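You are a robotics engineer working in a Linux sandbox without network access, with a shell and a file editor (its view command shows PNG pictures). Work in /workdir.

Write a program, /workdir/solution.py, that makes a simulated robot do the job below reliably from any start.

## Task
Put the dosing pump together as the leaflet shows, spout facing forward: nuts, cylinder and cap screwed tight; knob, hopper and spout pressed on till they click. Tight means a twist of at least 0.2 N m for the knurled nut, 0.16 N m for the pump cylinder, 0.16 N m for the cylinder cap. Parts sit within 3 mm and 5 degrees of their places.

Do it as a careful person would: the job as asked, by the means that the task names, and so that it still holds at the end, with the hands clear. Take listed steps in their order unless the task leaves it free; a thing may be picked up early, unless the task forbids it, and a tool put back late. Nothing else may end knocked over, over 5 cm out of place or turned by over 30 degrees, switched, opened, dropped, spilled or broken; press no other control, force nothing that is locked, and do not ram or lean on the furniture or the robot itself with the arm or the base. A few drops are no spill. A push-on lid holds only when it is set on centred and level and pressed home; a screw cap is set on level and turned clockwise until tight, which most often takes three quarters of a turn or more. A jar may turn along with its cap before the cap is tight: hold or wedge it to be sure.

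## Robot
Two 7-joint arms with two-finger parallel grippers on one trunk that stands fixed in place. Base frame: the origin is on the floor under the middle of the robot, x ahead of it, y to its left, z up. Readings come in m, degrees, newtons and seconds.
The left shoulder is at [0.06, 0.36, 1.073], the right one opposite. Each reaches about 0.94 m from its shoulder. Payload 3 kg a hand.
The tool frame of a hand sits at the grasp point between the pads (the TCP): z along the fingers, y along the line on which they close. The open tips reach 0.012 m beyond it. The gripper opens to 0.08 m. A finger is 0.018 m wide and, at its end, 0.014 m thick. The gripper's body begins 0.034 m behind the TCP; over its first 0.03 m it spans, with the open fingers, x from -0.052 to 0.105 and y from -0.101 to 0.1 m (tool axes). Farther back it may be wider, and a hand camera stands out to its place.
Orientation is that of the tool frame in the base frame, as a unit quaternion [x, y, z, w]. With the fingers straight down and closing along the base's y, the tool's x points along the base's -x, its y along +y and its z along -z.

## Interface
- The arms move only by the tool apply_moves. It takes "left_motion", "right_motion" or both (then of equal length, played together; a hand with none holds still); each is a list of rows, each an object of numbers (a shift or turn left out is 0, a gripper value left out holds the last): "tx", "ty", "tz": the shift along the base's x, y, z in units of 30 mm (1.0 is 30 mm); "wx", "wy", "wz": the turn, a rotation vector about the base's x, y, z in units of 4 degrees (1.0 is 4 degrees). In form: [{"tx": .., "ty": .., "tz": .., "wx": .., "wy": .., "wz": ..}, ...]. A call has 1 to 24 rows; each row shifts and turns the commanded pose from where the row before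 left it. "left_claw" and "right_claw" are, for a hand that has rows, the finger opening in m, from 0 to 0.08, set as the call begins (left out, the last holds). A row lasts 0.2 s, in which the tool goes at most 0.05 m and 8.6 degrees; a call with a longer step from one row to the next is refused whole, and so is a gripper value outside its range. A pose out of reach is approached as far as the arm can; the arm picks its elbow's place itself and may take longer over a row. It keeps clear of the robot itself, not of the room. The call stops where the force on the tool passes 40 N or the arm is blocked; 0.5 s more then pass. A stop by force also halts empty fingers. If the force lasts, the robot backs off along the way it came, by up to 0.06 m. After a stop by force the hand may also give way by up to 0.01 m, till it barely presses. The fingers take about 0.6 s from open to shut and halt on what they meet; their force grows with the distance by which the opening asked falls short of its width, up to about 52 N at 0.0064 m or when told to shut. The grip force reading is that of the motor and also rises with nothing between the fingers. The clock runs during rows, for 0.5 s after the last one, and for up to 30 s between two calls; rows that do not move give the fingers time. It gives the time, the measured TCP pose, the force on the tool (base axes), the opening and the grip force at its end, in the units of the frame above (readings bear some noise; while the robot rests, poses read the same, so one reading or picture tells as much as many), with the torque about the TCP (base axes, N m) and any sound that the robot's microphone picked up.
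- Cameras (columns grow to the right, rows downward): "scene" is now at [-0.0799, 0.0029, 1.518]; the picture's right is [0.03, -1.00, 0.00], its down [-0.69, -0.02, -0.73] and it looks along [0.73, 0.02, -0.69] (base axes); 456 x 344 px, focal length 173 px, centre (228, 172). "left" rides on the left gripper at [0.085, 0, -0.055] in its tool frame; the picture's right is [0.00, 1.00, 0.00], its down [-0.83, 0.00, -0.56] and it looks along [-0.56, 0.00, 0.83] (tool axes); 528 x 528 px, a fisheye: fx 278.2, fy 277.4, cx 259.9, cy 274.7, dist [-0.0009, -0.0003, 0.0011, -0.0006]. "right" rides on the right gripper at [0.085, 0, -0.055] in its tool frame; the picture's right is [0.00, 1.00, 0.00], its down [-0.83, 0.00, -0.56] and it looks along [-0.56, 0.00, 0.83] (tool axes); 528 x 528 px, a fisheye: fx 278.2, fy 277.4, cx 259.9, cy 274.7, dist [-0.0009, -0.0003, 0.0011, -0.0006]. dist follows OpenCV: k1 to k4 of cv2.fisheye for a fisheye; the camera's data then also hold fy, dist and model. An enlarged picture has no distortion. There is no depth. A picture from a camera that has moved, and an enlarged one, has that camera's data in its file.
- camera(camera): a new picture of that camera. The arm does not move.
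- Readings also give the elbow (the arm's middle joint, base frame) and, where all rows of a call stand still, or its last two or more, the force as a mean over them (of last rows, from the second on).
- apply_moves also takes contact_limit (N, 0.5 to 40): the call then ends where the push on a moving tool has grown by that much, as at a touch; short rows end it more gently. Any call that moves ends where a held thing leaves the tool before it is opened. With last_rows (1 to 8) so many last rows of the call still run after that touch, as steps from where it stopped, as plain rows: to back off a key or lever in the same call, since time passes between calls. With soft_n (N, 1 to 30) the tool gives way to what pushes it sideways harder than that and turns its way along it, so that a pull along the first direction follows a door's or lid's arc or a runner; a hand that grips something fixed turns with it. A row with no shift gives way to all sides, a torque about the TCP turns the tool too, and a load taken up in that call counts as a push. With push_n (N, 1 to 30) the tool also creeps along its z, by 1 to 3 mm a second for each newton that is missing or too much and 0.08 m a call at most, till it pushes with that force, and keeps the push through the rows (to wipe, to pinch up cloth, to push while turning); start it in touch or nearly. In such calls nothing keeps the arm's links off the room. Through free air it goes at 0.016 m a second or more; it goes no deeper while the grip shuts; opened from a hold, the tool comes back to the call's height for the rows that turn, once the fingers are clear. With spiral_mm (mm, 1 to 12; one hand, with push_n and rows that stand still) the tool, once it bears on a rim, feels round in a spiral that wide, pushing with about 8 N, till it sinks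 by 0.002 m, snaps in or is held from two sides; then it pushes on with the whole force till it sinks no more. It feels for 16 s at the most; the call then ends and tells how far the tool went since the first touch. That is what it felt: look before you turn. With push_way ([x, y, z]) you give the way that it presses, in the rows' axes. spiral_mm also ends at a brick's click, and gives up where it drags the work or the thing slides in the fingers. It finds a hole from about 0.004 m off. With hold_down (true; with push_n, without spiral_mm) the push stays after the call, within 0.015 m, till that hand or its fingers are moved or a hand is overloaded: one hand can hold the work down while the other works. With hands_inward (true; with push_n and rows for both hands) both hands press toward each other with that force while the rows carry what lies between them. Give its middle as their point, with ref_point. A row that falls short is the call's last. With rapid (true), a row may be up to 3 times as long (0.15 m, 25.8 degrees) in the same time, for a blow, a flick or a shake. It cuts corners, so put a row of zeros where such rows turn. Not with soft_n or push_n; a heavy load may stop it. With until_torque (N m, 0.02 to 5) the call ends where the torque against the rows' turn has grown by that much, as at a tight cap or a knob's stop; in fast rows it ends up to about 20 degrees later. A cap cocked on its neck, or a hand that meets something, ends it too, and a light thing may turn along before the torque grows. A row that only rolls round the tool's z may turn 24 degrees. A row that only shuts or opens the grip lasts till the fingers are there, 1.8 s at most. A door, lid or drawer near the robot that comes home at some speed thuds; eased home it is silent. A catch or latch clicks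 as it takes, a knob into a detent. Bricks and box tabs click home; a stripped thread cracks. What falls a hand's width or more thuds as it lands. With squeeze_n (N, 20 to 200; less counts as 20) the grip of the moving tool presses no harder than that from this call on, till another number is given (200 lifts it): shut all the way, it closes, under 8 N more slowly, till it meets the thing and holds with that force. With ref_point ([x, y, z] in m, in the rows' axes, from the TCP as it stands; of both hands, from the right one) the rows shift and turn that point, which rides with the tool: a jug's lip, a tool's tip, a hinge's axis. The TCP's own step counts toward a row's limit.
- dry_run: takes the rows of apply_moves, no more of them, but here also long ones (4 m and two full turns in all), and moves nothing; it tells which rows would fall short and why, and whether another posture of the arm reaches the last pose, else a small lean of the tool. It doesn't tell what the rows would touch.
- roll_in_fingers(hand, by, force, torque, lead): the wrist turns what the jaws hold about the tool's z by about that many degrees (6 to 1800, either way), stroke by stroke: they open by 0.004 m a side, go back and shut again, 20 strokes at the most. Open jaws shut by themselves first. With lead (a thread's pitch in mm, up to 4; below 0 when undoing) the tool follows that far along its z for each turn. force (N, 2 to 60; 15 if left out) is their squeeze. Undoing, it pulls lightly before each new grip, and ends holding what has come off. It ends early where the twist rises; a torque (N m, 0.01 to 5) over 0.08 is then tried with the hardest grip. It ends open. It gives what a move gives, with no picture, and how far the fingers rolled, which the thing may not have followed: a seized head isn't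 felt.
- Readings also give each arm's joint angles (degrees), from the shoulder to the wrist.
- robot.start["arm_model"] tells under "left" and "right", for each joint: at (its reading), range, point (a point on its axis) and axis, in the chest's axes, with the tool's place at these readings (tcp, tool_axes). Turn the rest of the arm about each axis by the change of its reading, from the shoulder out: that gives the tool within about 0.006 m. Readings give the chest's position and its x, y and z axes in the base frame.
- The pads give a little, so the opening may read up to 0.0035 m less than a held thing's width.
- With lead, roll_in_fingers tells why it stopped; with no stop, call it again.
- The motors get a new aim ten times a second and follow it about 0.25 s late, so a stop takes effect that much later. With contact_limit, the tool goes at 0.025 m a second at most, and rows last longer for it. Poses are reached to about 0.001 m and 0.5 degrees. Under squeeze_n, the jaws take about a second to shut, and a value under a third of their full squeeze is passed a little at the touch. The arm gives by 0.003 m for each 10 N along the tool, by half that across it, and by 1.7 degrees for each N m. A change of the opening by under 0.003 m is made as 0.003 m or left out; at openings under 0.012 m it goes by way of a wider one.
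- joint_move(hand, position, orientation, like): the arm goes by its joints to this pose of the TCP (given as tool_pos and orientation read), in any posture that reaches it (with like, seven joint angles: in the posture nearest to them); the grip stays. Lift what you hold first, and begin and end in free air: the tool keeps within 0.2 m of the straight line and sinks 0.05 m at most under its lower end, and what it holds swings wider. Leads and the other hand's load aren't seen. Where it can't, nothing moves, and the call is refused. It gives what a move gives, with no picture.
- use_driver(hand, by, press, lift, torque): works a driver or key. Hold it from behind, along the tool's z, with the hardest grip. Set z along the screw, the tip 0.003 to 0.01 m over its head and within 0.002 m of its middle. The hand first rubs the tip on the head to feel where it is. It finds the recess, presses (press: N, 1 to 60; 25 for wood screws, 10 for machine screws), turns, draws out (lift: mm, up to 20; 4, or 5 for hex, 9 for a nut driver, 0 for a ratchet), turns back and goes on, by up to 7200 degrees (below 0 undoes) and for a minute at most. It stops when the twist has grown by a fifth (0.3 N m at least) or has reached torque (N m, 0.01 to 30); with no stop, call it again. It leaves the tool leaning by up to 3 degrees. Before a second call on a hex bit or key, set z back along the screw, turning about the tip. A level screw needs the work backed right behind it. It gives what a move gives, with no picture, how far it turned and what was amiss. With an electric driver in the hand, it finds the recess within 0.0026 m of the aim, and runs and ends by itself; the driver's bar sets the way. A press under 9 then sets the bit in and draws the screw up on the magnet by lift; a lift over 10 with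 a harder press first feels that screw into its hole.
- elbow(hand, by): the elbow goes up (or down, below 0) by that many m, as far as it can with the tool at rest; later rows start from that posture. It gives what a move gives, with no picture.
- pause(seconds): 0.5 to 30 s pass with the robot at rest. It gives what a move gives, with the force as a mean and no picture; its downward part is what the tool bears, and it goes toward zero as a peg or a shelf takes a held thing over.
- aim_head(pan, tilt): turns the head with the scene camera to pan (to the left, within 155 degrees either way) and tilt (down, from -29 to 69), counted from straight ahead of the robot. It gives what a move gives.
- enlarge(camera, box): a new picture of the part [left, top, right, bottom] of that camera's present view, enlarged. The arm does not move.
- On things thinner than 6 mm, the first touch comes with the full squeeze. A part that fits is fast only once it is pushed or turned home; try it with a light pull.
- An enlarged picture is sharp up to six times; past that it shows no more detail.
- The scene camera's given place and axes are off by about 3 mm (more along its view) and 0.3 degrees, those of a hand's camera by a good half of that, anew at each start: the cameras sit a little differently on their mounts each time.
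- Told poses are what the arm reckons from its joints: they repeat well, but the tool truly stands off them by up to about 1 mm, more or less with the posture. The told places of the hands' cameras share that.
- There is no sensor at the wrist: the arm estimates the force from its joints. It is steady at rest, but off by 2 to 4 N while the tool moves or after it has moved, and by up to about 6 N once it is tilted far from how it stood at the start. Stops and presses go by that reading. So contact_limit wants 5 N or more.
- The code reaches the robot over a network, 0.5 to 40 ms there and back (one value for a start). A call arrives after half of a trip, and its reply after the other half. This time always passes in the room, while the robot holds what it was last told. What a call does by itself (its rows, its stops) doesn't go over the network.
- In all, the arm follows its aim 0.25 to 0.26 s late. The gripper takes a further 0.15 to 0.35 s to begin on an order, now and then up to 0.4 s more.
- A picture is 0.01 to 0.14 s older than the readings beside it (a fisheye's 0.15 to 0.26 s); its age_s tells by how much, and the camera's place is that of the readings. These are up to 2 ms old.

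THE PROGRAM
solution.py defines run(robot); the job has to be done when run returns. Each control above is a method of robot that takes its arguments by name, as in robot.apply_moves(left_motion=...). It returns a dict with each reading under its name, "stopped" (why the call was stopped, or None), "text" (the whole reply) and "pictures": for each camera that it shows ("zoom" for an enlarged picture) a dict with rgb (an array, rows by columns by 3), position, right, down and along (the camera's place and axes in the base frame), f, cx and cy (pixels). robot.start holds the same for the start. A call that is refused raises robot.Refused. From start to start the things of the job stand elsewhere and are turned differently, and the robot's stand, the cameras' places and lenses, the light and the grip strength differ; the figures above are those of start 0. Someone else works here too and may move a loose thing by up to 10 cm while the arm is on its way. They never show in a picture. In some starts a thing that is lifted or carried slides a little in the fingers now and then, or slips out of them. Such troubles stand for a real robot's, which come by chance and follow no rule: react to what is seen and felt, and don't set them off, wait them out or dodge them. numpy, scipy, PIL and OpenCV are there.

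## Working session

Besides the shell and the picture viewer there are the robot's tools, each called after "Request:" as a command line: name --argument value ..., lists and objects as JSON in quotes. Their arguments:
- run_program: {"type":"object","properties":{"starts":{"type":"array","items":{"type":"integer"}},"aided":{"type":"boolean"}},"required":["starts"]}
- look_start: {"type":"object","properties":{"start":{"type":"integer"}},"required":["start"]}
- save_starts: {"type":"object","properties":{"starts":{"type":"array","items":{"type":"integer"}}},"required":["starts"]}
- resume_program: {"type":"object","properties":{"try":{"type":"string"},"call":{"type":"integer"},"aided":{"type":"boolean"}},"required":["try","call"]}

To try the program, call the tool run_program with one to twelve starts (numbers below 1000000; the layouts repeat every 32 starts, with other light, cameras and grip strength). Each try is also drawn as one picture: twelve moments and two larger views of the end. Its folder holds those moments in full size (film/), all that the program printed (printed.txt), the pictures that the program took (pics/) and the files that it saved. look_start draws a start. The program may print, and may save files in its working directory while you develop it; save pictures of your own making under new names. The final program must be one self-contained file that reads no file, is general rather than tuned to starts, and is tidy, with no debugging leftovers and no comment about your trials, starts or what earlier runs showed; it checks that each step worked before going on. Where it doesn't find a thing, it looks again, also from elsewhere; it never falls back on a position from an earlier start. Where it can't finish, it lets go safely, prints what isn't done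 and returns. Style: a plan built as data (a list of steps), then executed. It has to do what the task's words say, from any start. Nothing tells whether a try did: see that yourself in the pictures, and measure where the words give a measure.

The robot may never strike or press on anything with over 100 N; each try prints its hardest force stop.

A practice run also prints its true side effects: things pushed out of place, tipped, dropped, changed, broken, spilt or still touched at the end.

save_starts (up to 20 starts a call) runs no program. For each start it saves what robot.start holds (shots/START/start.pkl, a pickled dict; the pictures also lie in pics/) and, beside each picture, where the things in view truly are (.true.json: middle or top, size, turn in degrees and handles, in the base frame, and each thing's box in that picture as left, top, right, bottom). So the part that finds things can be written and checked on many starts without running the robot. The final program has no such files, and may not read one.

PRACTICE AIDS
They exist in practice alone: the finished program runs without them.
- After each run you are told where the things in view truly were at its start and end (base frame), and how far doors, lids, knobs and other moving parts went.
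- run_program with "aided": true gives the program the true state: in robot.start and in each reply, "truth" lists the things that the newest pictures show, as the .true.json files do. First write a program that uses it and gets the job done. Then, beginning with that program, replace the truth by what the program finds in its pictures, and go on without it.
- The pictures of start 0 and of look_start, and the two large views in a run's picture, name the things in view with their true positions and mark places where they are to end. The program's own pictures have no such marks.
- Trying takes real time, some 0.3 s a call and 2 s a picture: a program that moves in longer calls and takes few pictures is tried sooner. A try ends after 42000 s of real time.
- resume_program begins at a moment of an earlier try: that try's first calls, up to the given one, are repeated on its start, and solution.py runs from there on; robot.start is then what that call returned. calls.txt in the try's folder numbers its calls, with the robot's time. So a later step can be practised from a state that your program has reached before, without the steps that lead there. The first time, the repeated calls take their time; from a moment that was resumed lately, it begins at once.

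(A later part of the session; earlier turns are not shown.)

```bash
cd /workdir && for i in 1 2 3; do cp dev/p${i}_*.py bak/p${i}_043.py; done; cp dev/hook.py bak/hook_043.py; wc -l dev/p*.py
```

```text
   509 dev/p1_old.py
   808 dev/p1_vision.py
   332 dev/p2_arm.py
    93 dev/p2_old.py
  1139 dev/p3_job.py
  2881 total
cp: target 'bak/p2_043.py': No such file or directory
```

```bash
cd /workdir && sed -n 1,620p dev/p3_job.py
```

```text
# ---------------------------------------------------------------- the parts and the bench

@dataclass(frozen=True)
class Grip:
    """How a kind of part is held, in mm, N and degrees."""
    height: float        # of the TCP over the part's foot
    width: float         # what the jaws read on it
    squeeze: float
    leans: tuple
    ways: tuple = (0,)   # the tool's yaws on the part
    shift: float = 0.0   # of the TCP from the part's axis, along the way
    spare: float = 10.5  # by how much the fingers may stay short of it
    waists: tuple = ()   # the heights at which a tall part is taken when it lies
    shifts: tuple = ()   # further shifts, for a part that has come to lie in a tight spot

    def holds(self):
        """The tool's poses in the part's frame."""
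        return [frame(turn("z", way) @ (self.shift, 0, self.height) * MM, pointing(way, lean) @ turn("z", flip))
                for way in self.ways for lean in self.leans for flip in (0, 180)]


FLAT, LOW, TALL = (0, -10, 10), (0, 10, 20), (0, 10, 20, 30, 40)
ALONG = (-90, -45, 45, 90)
GRIPS = {
    "block": Grip(24, 48, 200, FLAT, shifts=ALONG),
    "gasket": Grip(3, 47.4, 20, (0,), shifts=ALONG),
    "cover": Grip(20, 48, 200, FLAT, shifts=ALONG),
    "hopper": Grip(84, 54.6, 30, TALL, waists=(22, 74)),
    "knob": Grip(16, 24.7, 30, LOW),
    "spout": Grip(48.5, 18.5, 40, LOW, (45, 135), 5.5, waists=(18,)),
    "seat": Grip(22, 23, 30, LOW),
    "piston": Grip(85, 9.3, 30, TALL, waists=(32, 60)),
    "cylinder": Grip(68, 33.4, 30, TALL, waists=(24, 50)),
    "cap": Grip(17, 41, 30, LOW),
    "nut": Grip(16, 27, 30, LOW),
    "ball": Grip(18.5, 14.6, 20, (0,), spare=1, shifts=(4.5,)),
}
PAIRED = ("seat", "ball", "nut")
# The rests that parts have in their trays: offset along the part, length, breadth and height (mm).
RESTS = {
    "ball": [(0, 24, 24, 5)],
    "spout": [(0, 24, 24, 10)],
    "hopper": [(0, 28, 28, 10)],
    "piston": [(0, 37, 37, 8)],
    "cylinder": [(0, 37, 37, 8)],
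    "gasket": [(u, 10, 36, 12) for u in (-75, -25, 25, 75)],
}
MEETING = (0.62, 0.0, 1.06)  # where one hand holds a part up for the other
LAYING = 18  # the cost of setting a part down so that it has to be taken up once more
STUD_STAGES = (74, 62)  # heights (mm) just under the studs' tips and under the step where their threads end


@dataclass(eq=False)
class Part:
    kind: str
    pose: np.ndarray
    fast: bool = False     # it has clicked home
    stray: bool = False    # it has left its place in the tray, and may rest in any posture
    doubted: bool = False  # its pose is only a guess
    holder: Hand = None    # the hand that holds it up for the other

    @property
    def model(self):
        return MODELS[self.kind]

    @property
    def fallen(self):
        return tilt_of(self.pose) > 32

    @property
    def lying(self):
        return self.fallen and bool(GRIPS[self.kind].waists)

    def width(self, hold):
        """What the jaws read on it when it is held so."""
        if self.lying:
            return 2 * self.model.shapes[0].radius_near(hold[2, 3], 8 * MM) - 0.7 * MM
        return GRIPS[self.kind].width * MM

    def opening(self, hold):
        """How wide the jaws are on the way to this hold."""
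        skew = np.arcsin(abs(hold[2, 1]))
        margin = 12 if self.stray and not self.holder else 16 if self.model.length else 21
        return self.width(hold) / np.cos(skew) + (18 * np.tan(skew) + margin) * MM

    def grip(self, hold):
        """Its pose in the tool's frame after the jaws have shut: it slides to their middle and, if round, turns."""
        held = inverse(hold)
        if not self.model.length:
            held = frame(rotation=Rotation.align_vectors([held[:3, 2] * (1, 0, 1)], [held[:3, 2]])[0].as_matrix()) @ held
        held[1, 3] = 0
        return held

    def spine(self):
        half = max(self.model.length / 2 - self.model.breadth, 0) / MM
        return lattice(np.linspace(-half, half, 1 + int(half / 10)), 0, 0)

    def core(self, levels):
        """Points in its own frame, on so many levels from its top down, that it keeps within its breadth of."""
        spine = lattice(0, (0, -20, -40), 0) if self.model.nozzle else self.spine()
        return (spine + UP * np.linspace(self.model.height, 0, levels)[:, None, None]).reshape(-1, 3)

    def hull(self):
        return (self.core(2)[:, None] + circle(8) * self.model.breadth).reshape(-1, 3)

    def posts(self, base=np.eye(4)):
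        """Upright posts that cover it: rows of x, y, radius and top."""
        pose, breadth = base @ self.pose, self.model.breadth
        slope = np.hypot(*pose[:2, 2])
        if self.model.length and slope > 0.07:
            face = lattice(np.linspace(-103, 103, 27), np.linspace(-19, 19, 5), self.model.height / MM)
            return [(x, y, 5 * MM, z) for x, y, z in moved(pose, face)]
        core = self.core(1 + int(self.model.height * slope / (10 * MM)) + self.fallen)
        radii = [self.model.shapes[0].radius_near(z, 6 * MM) if self.fallen and self.model.coat else breadth
                 for z in core[:, 2]]
        return [(x, y, radius, z + slope * radius) for (x, y, z), radius in zip(moved(pose, core), radii)]

    def holds(self):
        """The tool's poses, in its frame, in which it could be taken, in sets that hold it alike."""
        grip = GRIPS[self.kind]
        if not self.fallen:
            turns = np.array([upright((0, 0, 0), yaw) for yaw in np.arange(0, 360, self.model.period or 15)])
            leans = TALL if self.stray and not self.holder and not self.model.length else grip.leans
            holds = [hold for shift in (grip.shift, *grip.shifts * self.stray)
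                     for hold in replace(grip, leans=leans, shift=shift).holds()]
            if self.model.length and abs(self.pose[2, 1]) > 0.05:
                plumb = frame(rotation=turn("x", -np.degrees(np.arctan2(*self.pose[2, 1:3]))))
                holds += [plumb @ raised(hold, -abs(self.pose[2, 1]) * self.model.breadth) for hold in holds]
            return [turns @ hold for hold in holds]
        bearing, back = yaw_of(self.pose[:, 2:]), inverse(self.pose)
        if self.lying:
            return [np.array([back @ frame(moved(self.pose, UP * waist * MM), pointing(bearing + flip + side * skew, lean))
                              for side in (-1, 1)])
                    for waist in grip.waists for flip in (0, 180) for lean in range(-40, 31, 10) for skew in (0, 15, 30, 45)]
        level = back @ frame(place_of(self.pose), turn("ZY", (bearing, tilt_of(self.pose))))
        turns = np.array([level @ upright((0, 0, 0), yaw) for yaw in range(0, 360, 15)])
        grips = [replace(grip, leans=[*range(0, 51, 10), *range(55, 121, 5)]),
                 replace(grip, leans=range(125, 181, 5), height=self.model.height / MM - grip.height)]
        return [turns @ hold for each in grips for hold in each.holds()]


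@dataclass
class Load:
    part: Part
    grip: np.ndarray  # the part's pose in the tool's frame
    width: float
    goal: np.ndarray = None  # its pose at home, in the stand's frame, if it is to be mounted
    tries: int = 0


def flat(place):
    return complex(place[0], place[1])


def outside(pose, points, length=MODELS["tray"].length, breadth=2 * MODELS["tray"].breadth):
    """How far points of the table, given as complex numbers, lie outside a rectangle, such as a tray."""
    local = (points - flat(place_of(pose))) / flat(pose[:, 0])
    return np.maximum(np.abs(local.real) - length / 2, np.abs(local.imag) - breadth / 2)


def around(place, reach):
    return np.array([(place[0] - reach, place[0] + reach), (place[1] - reach, place[1] + reach)])


def group(shapes, paint=()):
    """Shapes that are fitted as one; they lie within the room of the finished pump."""
    return Model(shapes, paint, 0.0, 0.19, 0.06, 0.24)


class Bench:
    """What is known of the things on the table, and how the hands look for them."""

    def __init__(self, robot):
        self.hands = self.left, self.right = Hand(robot, "left", self), Hand(robot, "right", self)
        self.busy = None
        self.stand = None
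        self.stand_moved = False
        self.loose = []
        self.fitted = []  # with their poses in the stand's frame
        self.last_seen = {}
        self.snags = []  # the tool's poses at the setbacks of the present step
        self.trays = {}
        self.terraces = []  # low rectangles, each over those before it: pose, length, breadth and top
        self.front, self.back = 0.57, 1.0  # where the table begins, and where the leaflet may begin

    def site(self, u, height):
        return self.stand @ frame((u * MM, 0, height * MM))

    def posts(self, without=None):
        posts = [post for part in self.loose if part is not without for post in part.posts()]
        posts += [post for part in self.loose if part.holder and part is not without for post in part.holder.posts()]
        if self.stand is not None:
            posts += [post for part in self.fitted if part is not without for post in part.posts(self.stand)]
            posts += [(x, y, 4 * MM, z) for x, y, z in moved(self.stand, lattice((-STUD, STUD), 0, 79))]
        return np.array(posts).reshape(-1, 4)

    def assembly(self, without=None):
        parts = [Placed(part.model, part.pose) for part in self.fitted if part is not without]
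        return group([MODELS["stand"]] + parts, MODELS["stand"].paint)

    def in_tray(self, place, inset=0.0):
        return any(outside(tray, flat(place)) < -inset for tray in self.trays.values())

    def covered(self, ground, spots, without=None):
        """The heights of the ground at points of the table, with the stand's plate and the flat parts on it."""
        flats = [(part.model, part.pose) for part in self.loose if not (part.doubted or part.fallen or part is without)]
        if self.stand is not None:
            flats += [(MODELS["stand"], self.stand)] + [(part.model, self.stand @ part.pose) for part in self.fitted]
        for model, pose in flats:
            if model.length:
                face = pose @ frame(UP * model.face)
                top = face[2, 3] - ((spots - flat(place_of(face))) * flat(face[:, 2]).conjugate()).real / face[2, 2]
                inside = outside(face, spots, model.length, 2 * model.breadth) < MM
                ground = np.maximum(ground, top * inside)
        return ground

    def headroom(self, points, without=None):
        """How far each set of points keeps above the table, the leaflet, the trays and all that is flat."""
        spots = points[..., 0] + 1j * points[..., 1]
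        ground = TABLE + 1.8 * np.maximum(spots.real - self.back, 0) * (np.abs(spots.imag) < 0.33)
        for pose, length, breadth, top in self.terraces:
            ground[outside(pose, spots, length, breadth) < 0] = top
        return (points[..., 2] - self.covered(ground, spots, without)).min(-1)

    def floor(self, place):
        """The height on which a loose part lies there."""
        return float(self.covered(TRAY if self.in_tray(place) else TABLE, flat(place)))

    # ---- sharing the room

    def use(self, hand):
        """Gives the room over the table to this hand."""
        for other in self.hands:
            if other is not hand and not other.parked and not any(part.holder is other for part in self.loose):
                other.park()
        self.busy = hand
        return hand

    def free_hand(self, spot):
        return self.use(min(self.hands, key=lambda hand: apart(hand.shoulder, spot) + bool(hand.load) - 0.1 * (hand is self.busy)))

    def lookouts(self, near):
        """Brings a camera over this spot first and then over all the others; after that, again from the side."""
        others = [(x, y) for x in (0.66, 0.84) for y in (-0.45, -0.2, 0.05, 0.3, 0.55)]
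        for swing in (0, 90):
            for spot in [near[:2]] + sorted(others, key=lambda spot: apart(spot, near)):
                hand = self.free_hand(spot)
                rotation = pointing(-swing * hand.sign)
                way = spot + 0.04 * rotation[:2, 0] - hand.shoulder[:2]
                way *= min(1.0, 0.76 / np.linalg.norm(way))
                hand.travel(frame((*hand.shoulder[:2] + way, 1.01), rotation), claw=0.08)
                yield hand, around(spot, 0.17)

    # ---- finding

    def note_tray(self, side, picture):
        area = around((0.75, picture.eye[1]), 0.18)
        seen = max((fit([picture], MODELS["tray"], guess @ upright((0, 0, 0), yaw))
                    for guess in upright_guesses(picture, MODELS["tray"], area, TABLE, np.arange(0, 180, 3.0), 3)
                    for yaw in (0, -1.5, 1.5)), key=lambda seen: seen.support * seen.colour ** 2, default=best([]))
        if seen.score < 0.15:
            raise Setback("no tray is in view")
        self.trays[side] = seen.pose
        self.terraces += [(seen.pose, 281 * MM, 241 * MM, TABLE + 11 * MM), (seen.pose, 264 * MM, 224 * MM, TRAY)]
        return seen.pose

    def note_rests(self, tray):
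        for part in self.loose:
            if outside(tray, flat(place_of(part.pose))) < 0:
                pose = part.pose if part.model.length else frame(place_of(part.pose), tray[:3, :3])
                self.terraces += [(pose @ frame((u * MM, 0, 0)), length * MM, breadth * MM, TRAY + height * MM)
                                  for u, length, breadth, height in RESTS.get(part.kind, ())]

    def note_front(self, picture):
        xs = np.arange(0.45, 0.65, 3 * MM)
        plan, shown = picture.plan(xs, picture.eye[1] + np.arange(-0.2, 0.2, 5 * MM), TABLE)
        on_table = (likeness(plan, "table") * shown).mean(1)
        self.front = xs[np.argmax(on_table[4:] - on_table[:-4]) + 2]

    def missing(self, kind):
        known = self.loose + self.fitted + [hand.load.part for hand in self.hands if hand.load]
        return (2 if kind in PAIRED else 1) - sum(part.kind == kind for part in known)

    def tiles(self, hand, area, models, margin):
        """Pictures that show these models anywhere in the area, each with its share of the area."""
        area[0] = np.clip(area[0], self.front, self.back + 0.1)
        if models[0].length:
            return [(hand.view(), area)]
        heights = np.array([TABLE, TRAY + max(model.height for model in models)]) / MM
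        halves = [[(low, (low + high) / 2), ((low + high) / 2, high)] for low, high in area]
        tiles = [np.array([xs, ys]) for xs in halves[0] for ys in halves[1]]
        return [(hand.closeup(lattice(*(tile + (-margin, margin)) / MM, heights)), tile) for tile in tiles]

    def note_parts(self, hand, kinds, tray):
        """Notes the parts of these kinds that stand in a tray."""
        tiles = self.tiles(hand, around(place_of(tray), 0.14), [MODELS[kind] for kind in kinds], 20 * MM)
        for kind in kinds:
            floor = (lambda _: TRAY + 12 * MM) if kind == "gasket" else self.floor
            sightings = [seen for picture, tile in tiles for seen in detect(picture, MODELS[kind], tile, floor)]
< truncated lines 302-350 >
...ox(seen.pose, 0)[:, 0].max())

    def find(self, kind):
        """A loose part of this kind. Doubts are cleared first, and while one is missing the table is searched."""
        for part in [part for part in self.loose if part.doubted]:
            self.last_seen[part.kind] = middle_of(part.model, part.pose)
            self.examine(part)
        suspects = self.suspects(kind)
        while self.missing(kind):
            suspect = next(suspects, None)
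            if suspect is None:
                raise Lost(f"a {kind} is nowhere to be seen")
            self.loose.append(suspect)
            self.examine(suspect)
        return next(part for part in self.loose if part.kind == kind)

    def lose(self, kind, pose):
        """Notes that a part has gone from this pose, and may have fallen."""
        middle = middle_of(MODELS[kind], pose)
        below = resting(MODELS[kind], np.r_[middle[:2], self.floor(middle)], levelled(pose)[:3, :3])
        self.loose.insert(0, Part(kind, below, doubted=True))

    def fit_stand(self, picture, guess, without=None):
        """Fits the stand with what is on it, from a few turns of the guess."""
        model, spread = self.assembly(without), (5 * MM, 5 * MM, 0.3 * MM, 0.02, 0.02, 2)
        return max((fit([picture], model, guess @ upright((0, 0, 0), yaw), spread, 6 * MM) for yaw in (0, -1.6, 1.6)),
                   key=lambda seen: seen.support)

    def find_stand(self):
        known = [] if self.stand is None else [self.stand]
        for hand, area in self.lookouts(place_of(known[0]) if known else (0.75, 0.06)):
            picture = hand.view()
            poses = known + upright_guesses(picture, MODELS["stand"], area, TABLE, np.arange(0, 360, 4.0), 3)
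            seen = best(self.fit_stand(picture, pose) for pose in poses)
            if seen.score > 0.35:
                self.stand, self.stand_moved = upright((*seen.pose[:2, 3], TABLE), yaw_of(seen.pose)), False
                return
        raise Setback("the stand is nowhere to be seen")

    # ---- measuring from close by

    def measure_loose(self, hand, part):
        """Measures a part from over it."""
        model, before, limits = part.model, part.pose, (8 * MM, 14)
        picture, middle = hand.closeup(model.box(before, 20 * MM)), middle_of(model, before)
        if part.holder:
            tool, limits = part.holder.pose, (18 * MM, 60)
            picture = picture.behind([Placed(Gripper(part.holder.width), tool)])
            seen = best((fit([picture], model.all_over(), tool @ twist((slid * MM, 0, 0, 0, swung, 0)) @ inverse(tool) @ before,
                             (4 * MM, MM, 3 * MM, 0.5, 5, 0.5), 3 * MM, tool)
                         for slid in (0, -6, 6) for swung in (0, -9, 9)), "merit")
            seen, found = aim_nozzle(picture, model, seen, 45), seen.proves(model, 0.4)
        elif part.stray:
            seen = fit([picture.behind(self.screens(middle, model.size / 2, part))], model.all_over(), before,
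                       (2 * MM, 2 * MM, 0.2 * MM, 0.2, 0.2, 1), 3 * MM, frame(middle))
            found = seen.proves(model, 0.4) or seen.support > 0.5
        else:
            yaws = yaw_of(before) + np.arange(-12, 13, 4)
            seen = best(detect(picture, model, around(middle, 20 * MM), lambda _: before[2, 3], yaws, 2)
                        + [fit([picture], model, before)])
            seen.pose[2, 3], found = before[2, 3], seen.score > 0.33
        pose = turned_like(model, seen.pose, before)
        changes = apart(middle, middle_of(model, pose)), np.linalg.norm(difference(before, pose)[1])
        if not found or np.greater(changes, limits).any():
            raise Setback(f"the {part.kind} is not where it was")
        part.pose = pose

    @staticmethod
    def measure_load(hand):
        """Measures how the part sits in the fingers, where it may have slid or swung."""
        model, guess = hand.load.part.model, hand.pose @ hand.load.grip
        picture = hand.closeup(model.box(guess, 12 * MM))
        tilt = 2.5 if hand.load.part.stray else max(0.3, model.height / (80 * MM))
        if model.length:
            spread = (3 * MM, 0.5 * MM, 3 * MM, 0.3, 3, 0.5)
            changes = [(0, 0, z * MM, 0, swing, 0) for z in (0, -4, -8) for swing in (0, -3, 3)]
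        else:
            spread = (2 * MM, 2 * MM, 0.05 * MM, tilt, tilt, 3 if model.period else 1e-3)
            changes = [(0, 0, z * MM, 0, 0, 0) for z in (0, 2, 3, 4, *range(-2, -11, -1))]

        def merit(seen):
            shift = (place_of(seen.pose) - place_of(guess)) / MM
            return seen.support - 0.08 * np.hypot(*shift[:2]) - 0.05 * (abs(shift[2]) > 1.5)

        seen = max((fit([picture], model, guess @ twist(change), spread, 2 * MM) for change in changes), key=merit)
        if seen.support < 0.25:
            raise Setback(f"the {hand.load.part.kind} can't be made out in the fingers")
        hand.load.grip = inverse(hand.pose) @ seen.pose

    def measure_stand(self, hand, points, without=None):
        """Measures the stand, with what is on it, by the edges near these points; gives the picture."""
        picture = hand.closeup(points)
        if hand.load:
            picture.screens.append(Placed(hand.load.part.model, hand.pose @ hand.load.grip))
        if without:
            picture.screens.append(Placed(without.model, self.stand @ without.pose))
        seen = self.fit_stand(picture, self.stand, without)
        if seen.support < 0.33:
            self.stand_moved = True
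            raise Setback("the stand is not where it was")
        self.stand = upright((*seen.pose[:2, 3], TABLE), yaw_of(seen.pose))
        return picture

    def inspect(self, hand, part):
        """Where a part truly sits on the stand, from over it; None if it isn't there."""
        self.measure_stand(hand, part.model.box(self.stand @ part.pose, 18 * MM), without=part)
        model, expected = part.model, self.stand @ part.pose
        picture = hand.closeup(model.box(expected, 18 * MM))
        if part.kind == "ball":
            crown = replace(model, paint=model.paint[:1])
            return expected if colour_agreement(picture, crown, expected) > 0.15 else None
        picture.screens.append(Placed(self.assembly(part), self.stand))
        spread = (MM, MM, 3 * MM, 1, 3 if model.length else 1, 3 if model.period else 1e-3)
        changes = [(0, 0, z * MM, 0, swing, 0) for z in (0, 4, 8, 13, 19, 26)
                   for swing in ((0, -3, 3) if model.length and z else (0,))]
        seen = max((fit([picture], model, expected @ twist(change), spread, 3 * MM) for change in changes),
                   key=lambda seen: seen.support - 0.05 * apart(place_of(seen.pose), place_of(expected)) / MM)
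        seen = aim_nozzle(picture, model, seen)
        return seen.pose if seen.support > (0.45 if seen.colour > 0.3 else 0.6) else None

    # ---- after a setback

    def recover(self):
        """Frees the working hand, notes where a load that it has lost may be, and finds the stand if need be."""
        hand = self.busy
        if hand:
            self.snags.append(hand.pose)
            if hand.load:
                self.check_load(hand)
            if not hand.load:
                hand.move(claw=hand.width + 12 * MM, still=1)
            hand.move(hand.within_reach(raised(hand.pose, 30 * MM)), contact_limit=20, still=2)
            hand.resume_aim()
        for part in [part for part in self.loose if part.holder]:
            hand = self.use(part.holder)
            self.loose.remove(part)
            hand.load = Load(Part(part.kind, part.pose, stray=True), inverse(hand.pose) @ part.pose, hand.width)
        if self.stand_moved:
            self.find_stand()

    def check_load(self, hand):
        """Feels whether the hand still holds its load, and as before."""
        load, pose = hand.load, hand.pose @ hand.load.grip
        hand.move(claw=0, still=10)
        if hand.width < 4 * MM:
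            hand.load = None
            if load.goal is not None and alike(pose, self.stand @ load.goal, 30 * MM, 20):
                self.fitted.append(Part(load.part.kind, load.goal))
            else:
                self.lose(load.part.kind, pose)
        elif abs(hand.width - load.width) > 3 * MM:
            load.goal = None


# ---------------------------------------------------------------- taking parts up and setting them down

def shortfall(bench, part, holds):
    """How far the fingers have to stay back from these holds to keep clear of the ground."""
    tips = np.vstack([finger_points(width)[:12] for width in (part.opening(holds[0]), part.width(holds[0]))])
    poses, back = part.pose @ holds, np.zeros(len(holds))
    for _ in range(2):
        lacking = (0 if part.model.length else 1.2 * MM) - bench.headroom(carried(drawn_back(poses, back), tips), part)
        back += np.maximum(lacking, 0) / np.maximum(-poses[:, 2, 2], 0.3)
    return back


def off_centre(hold):
    return np.hypot(*hold[:2, 3])


def erecting_lean(grip):
    """The tool's lean at which a part that is held so stands upright."""
    return np.degrees(np.arctan2(-grip[0, 2], -grip[2, 2]))


def cost_of_taking(bench, hand, part, holds, posts):
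    poses, opening, back = part.pose @ holds, part.opening(holds[0]), shortfall(bench, part, holds)
    posts = np.vstack([posts, part.holder.posts()]) if part.holder else posts
    cost = hand.drawbacks(drawn_back(poses, back), opening, posts, moved(part.pose, UP * part.model.face))
    if part.holder:
        cost += 3 * np.abs(poses[:, :3, 1] @ part.holder.pose[:3, 1])
    if part.lying:
        gripper = carried(drawn_back(holds, back), np.vstack([BODY_POINTS, finger_points(opening)]))
        cost += sum(3 * crowding(shape.gaps(gripper), 5 * MM) for shape in part.model.shapes if isinstance(shape, Lathe))
    return (cost + (back / (7 * MM)) ** 2 + lack(-back, -GRIPS[part.kind].spare * MM, 0.4 * MM)
            + (holds[:, 2, 1] / 0.22) ** 2 + (off_centre(holds[0]) / (25 * MM)) ** 2 + lack(-opening, -0.08, MM)
            + np.abs(hand.roll(poses) - hand.wrist) / 200)


def pick_up(bench, hand, part, hold):
    """Takes a part up, or out of the other hand; if that fails, its pose is in doubt."""
    grip, width, opening = GRIPS[part.kind], part.width(hold), part.opening(hold)
    over = 110 if part.model.length else 60 if part.fallen else 45
    bench.use(hand).travel(raised(part.pose @ hold, over * MM), claw=opening)
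    part.doubted = True
    bench.measure_loose(hand, part)
    grasp = drawn_back(part.pose @ hold, shortfall(bench, part, hold[None])[0])
    near = frame(15 * MM * (UP - grasp[2, 1] * grasp[:3, 1])) @ grasp
    hand.move(raised(near, (30 if part.stray else 15) * MM))
    hand.feel(near, grasp)
    if (place_of(part.pose @ hold) - place_of(hand.pose)) @ grasp[:3, 2] > (grip.spare + 2.5) * MM:
        raise Setback(f"the fingers met something on the way to the {part.kind}")
    hand.close_on(width, grip.squeeze, opening - width - 6 * MM if part.lying else 2.5 * MM)
    bench.loose.remove(part)
    hold, askew = inverse(part.pose) @ hand.pose, hand.width > width + 3 * MM
    hand.load = Load(part, inverse(hold) if askew else part.grip(hold), hand.width)
    if part.holder:
        part.holder.move(claw=part.holder.width + 16 * MM, still=2)
        part.holder.move(drawn_back(part.holder.aim, 70 * MM), firmly=True)
        bench.use(hand)
    hand.rise(20 * MM, stride=10 * MM)


def cost_of_offering(part, grip):
    """The cost of holding a lying part up for the other hand, which has to keep clear of this one."""
    if not part.lying or not 45 < erecting_lean(grip) < 115:
        return np.inf
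    body = moved(inverse(grip), BODY_POINTS)
    top = body[np.hypot(body[:, 0], body[:, 1]) < 0.11, 2].max()
    return 2 + crowding((GRIPS[part.kind].height + 34) * MM - top, 12 * MM)


def offer(bench, hand):
    """Holds the hand's load upright, from the side, where the other hand can take it."""
    kind, grip = hand.load.part.kind, hand.load.grip
    hand.travel(frame(MEETING, pointing(-95 * hand.sign, erecting_lean(grip))))
    hand.load = bench.busy = None
    bench.loose.insert(0, Part(kind, hand.pose @ grip, stray=True, holder=hand))


def free_spots(bench, hand, part):
    """The roomiest flat places in and between the trays that the hand reaches, with a cost for each."""
    cell, (right, left) = 5 * MM, sorted(tray[1, 3] for tray in bench.trays.values())
    xs, ys = np.arange(bench.front, bench.back, cell), np.arange(right - 0.18, left + 0.18, cell)
    grid = np.stack(np.broadcast_arrays(xs[:, None], ys[None, :], 0.0), -1)
    ground, spots = -bench.headroom(grid[:, :, None]), grid[..., 0] + 1j * grid[..., 1]
    in_tray = np.min([outside(tray, spots) for tray in bench.trays.values()], 0) < 0
    free = (ground < TRAY + MM) & (in_tray | ((right < ys) & (ys < left)))
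    for x, y, radius, _ in bench.posts(part):
        free &= np.abs(spots - complex(x, y)) > radius + 8 * MM
    room = cell * cv2.distanceTransform(np.pad(free, 1).astype(np.uint8), cv2.DIST_L2, 5)[1:-1, 1:-1] - part.model.breadth
    cost = (lack(room, 30 * MM, 12 * MM) + lack(room, 8 * MM, MM) + 1.0 * ~in_tray - room / (50 * MM)
            + lack(-np.abs(spots - flat(hand.shoulder)), -0.68, 35 * MM) + ~in_tray * lack(xs - bench.front, 0.1, 0.02)[:, None])
    found = []
    for _ in range(16 if part.model.length else 6):
        index = np.unravel_index(np.argmin(cost), cost.shape)
        found.append((grid[index] + UP * ground[index], cost[index]))
        cost[np.abs(spots - spots[index]) < 40 * MM] = np.inf
    return found


def way_down(bench, hand, part, grip, spots):
    """The cost and the tool's pose of the best way to let go of a part that is held so.

    It is to stand; where the hand can't lean far enough for that, it is laid with its top toward the arm."""
    model, posts, width = part.model, bench.posts(part), part.width(inverse(grip)) + 10 * MM
    places = np.array([upright(place, yaw) for place, _ in spots for yaw in range(0, 360, 15)])
    fixed = np.repeat([cost for _, cost in spots], 24)
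    options = [(np.inf, None)]
    for lying in (0, -90, 90) if model.coat else (0,):
        for slant in (0, -8, 8, -16, 16, -24, 24) if model.squat and model.coat else (0,):
            lean = wrapped(erecting_lean(grip) + lying + slant)
            if not -56 < lean < 46 or abs(lean) > abs(lean - slant) or (model.coat and not lying and abs(grip[1, 2]) > 0.15):
                continue
            poses = places @ resting(model, np.zeros(3), pointing(0, lean) @ grip[:3, :3])
            tools = poses @ inverse(grip)
            drop = np.max([0 * fixed, 8 * MM - bench.headroom(carried(tools, BODY_POINTS)),
                           MM - bench.headroom(carried(tools, finger_points(width)))], 0)
            tools[:, 2, 3] += drop
            hull = carried(poses, part.hull())
            cost = (fixed + hand.drawbacks(tools, width, posts) + (slant / 11) ** 2 + abs(lean) / 40
```

```bash
cd /workdir && cp dev/p1_vision.py bak/p1_043.py; cp dev/p2_arm.py bak/p2_043.py; sed -n 300,352p dev/p3_job.py
```

```text
            floor = (lambda _: TRAY + 12 * MM) if kind == "gasket" else self.floor
            sightings = [seen for picture, tile in tiles for seen in detect(picture, MODELS[kind], tile, floor)]
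            for seen in sorted(sightings, key=lambda seen: -seen.score - 0.25 * self.in_tray(seen.pose[:, 3], 20 * MM)):
                face, posts = moved(seen.pose, UP * MODELS[kind].face), self.posts()
                sight = np.linspace(face, tiles[0][0].eye, 60)
                if seen.score > 0.3 and gaps(sight, posts[posts[:, 3] > face[2] - 6 * MM]) > 3 * MM and self.missing(kind):
                    self.loose.append(Part(kind, seen.pose))

    def screens(self, place, reach, without=None):
        """The known things within reach of a place, as shapes that may hide others."""
        things = [Placed(part.model, part.pose) for part in self.loose if part is not without]
        things += [] if self.stand is None else [Placed(self.assembly(), self.stand)]
        return [thing for thing in things if apart(place_of(thing.pose), place) < reach + thing.shape.size]

    def detect_unknown(self, pictures, model, area, count):
        """Sightings of a model in any posture within the area, in the room that the known things leave free."""
        screens, posts = self.screens(area.mean(1), (np.ptp(area, axis=1).max() + model.size) / 2), self.posts()
        return detect_stray([picture.behind(screens) for picture in pictures], model, area, self.floor,
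                            lambda pose: gaps(middle_of(model, pose)[None], posts) > 0, count)

    def suspects(self, kind):
        """What looks like a part of this kind from each of the lookouts."""
        model = MODELS[kind]
        for hand, area in self.lookouts(self.last_seen.get(kind, (0.76, 0.35 if model.length else -0.25))):
            sightings = [seen for picture, tile in self.tiles(hand, area, [model], model.size / 2 + 10 * MM)
                         for seen in self.detect_unknown([picture], model, tile, 2) if seen.proves(model, 0.4)]
            for _ in range(3):
                if sightings:
                    pose = best(sightings, "merit").pose
                    sightings = [seen for seen in sightings if apart(*map(partial(middle_of, model), (seen.pose, pose))) > 15 * MM]
                    yield Part(kind, pose, doubted=True)

    def examine(self, part):
        """Looks at a doubted part from two sides, and either measures it or forgets it."""
        model, middle = part.model, middle_of(part.model, part.pose)
        hand, top = self.free_hand(middle), np.r_[middle[:2], self.floor(middle) + model.height + model.length / 3]
        poses = np.array([hand.within_reach(frame(top + over * MM * UP, pointing(yaw)))
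                          for over in (45, 85, 130) for yaw in range(0, 360, 15)])
        costs = hand.drawbacks(poses, 0.08, self.posts(part), middle) + poses[:, 2, 3] / (30 * MM)
        pictures = []
        for _ in range(2):
            pose = poses[np.argmin(costs + np.abs(hand.roll(poses) - hand.wrist) / 150)]
            hand.travel(pose, claw=0.08)
            pictures.append(hand.closeup(middle + circle(8) * (model.size / 2 + 35 * MM)))
            costs += 3 * (1 + poses[:, :3, 0] @ pose[:3, 0]) ** 2
        self.loose.remove(part)
        seen = best(self.detect_unknown(pictures, model, around(middle, 30 * MM), 3), "merit")
        if seen.proves(model):
            plumb = tilt_of(seen.pose) < (1.5 if model.length else 5)
            self.loose.insert(0, Part(part.kind, erected(model, seen.pose) if plumb else seen.pose, stray=True))
            self.back = max(self.back, model.box(seen.pose, 0)[:, 0].max())

    def find(self, kind):
```

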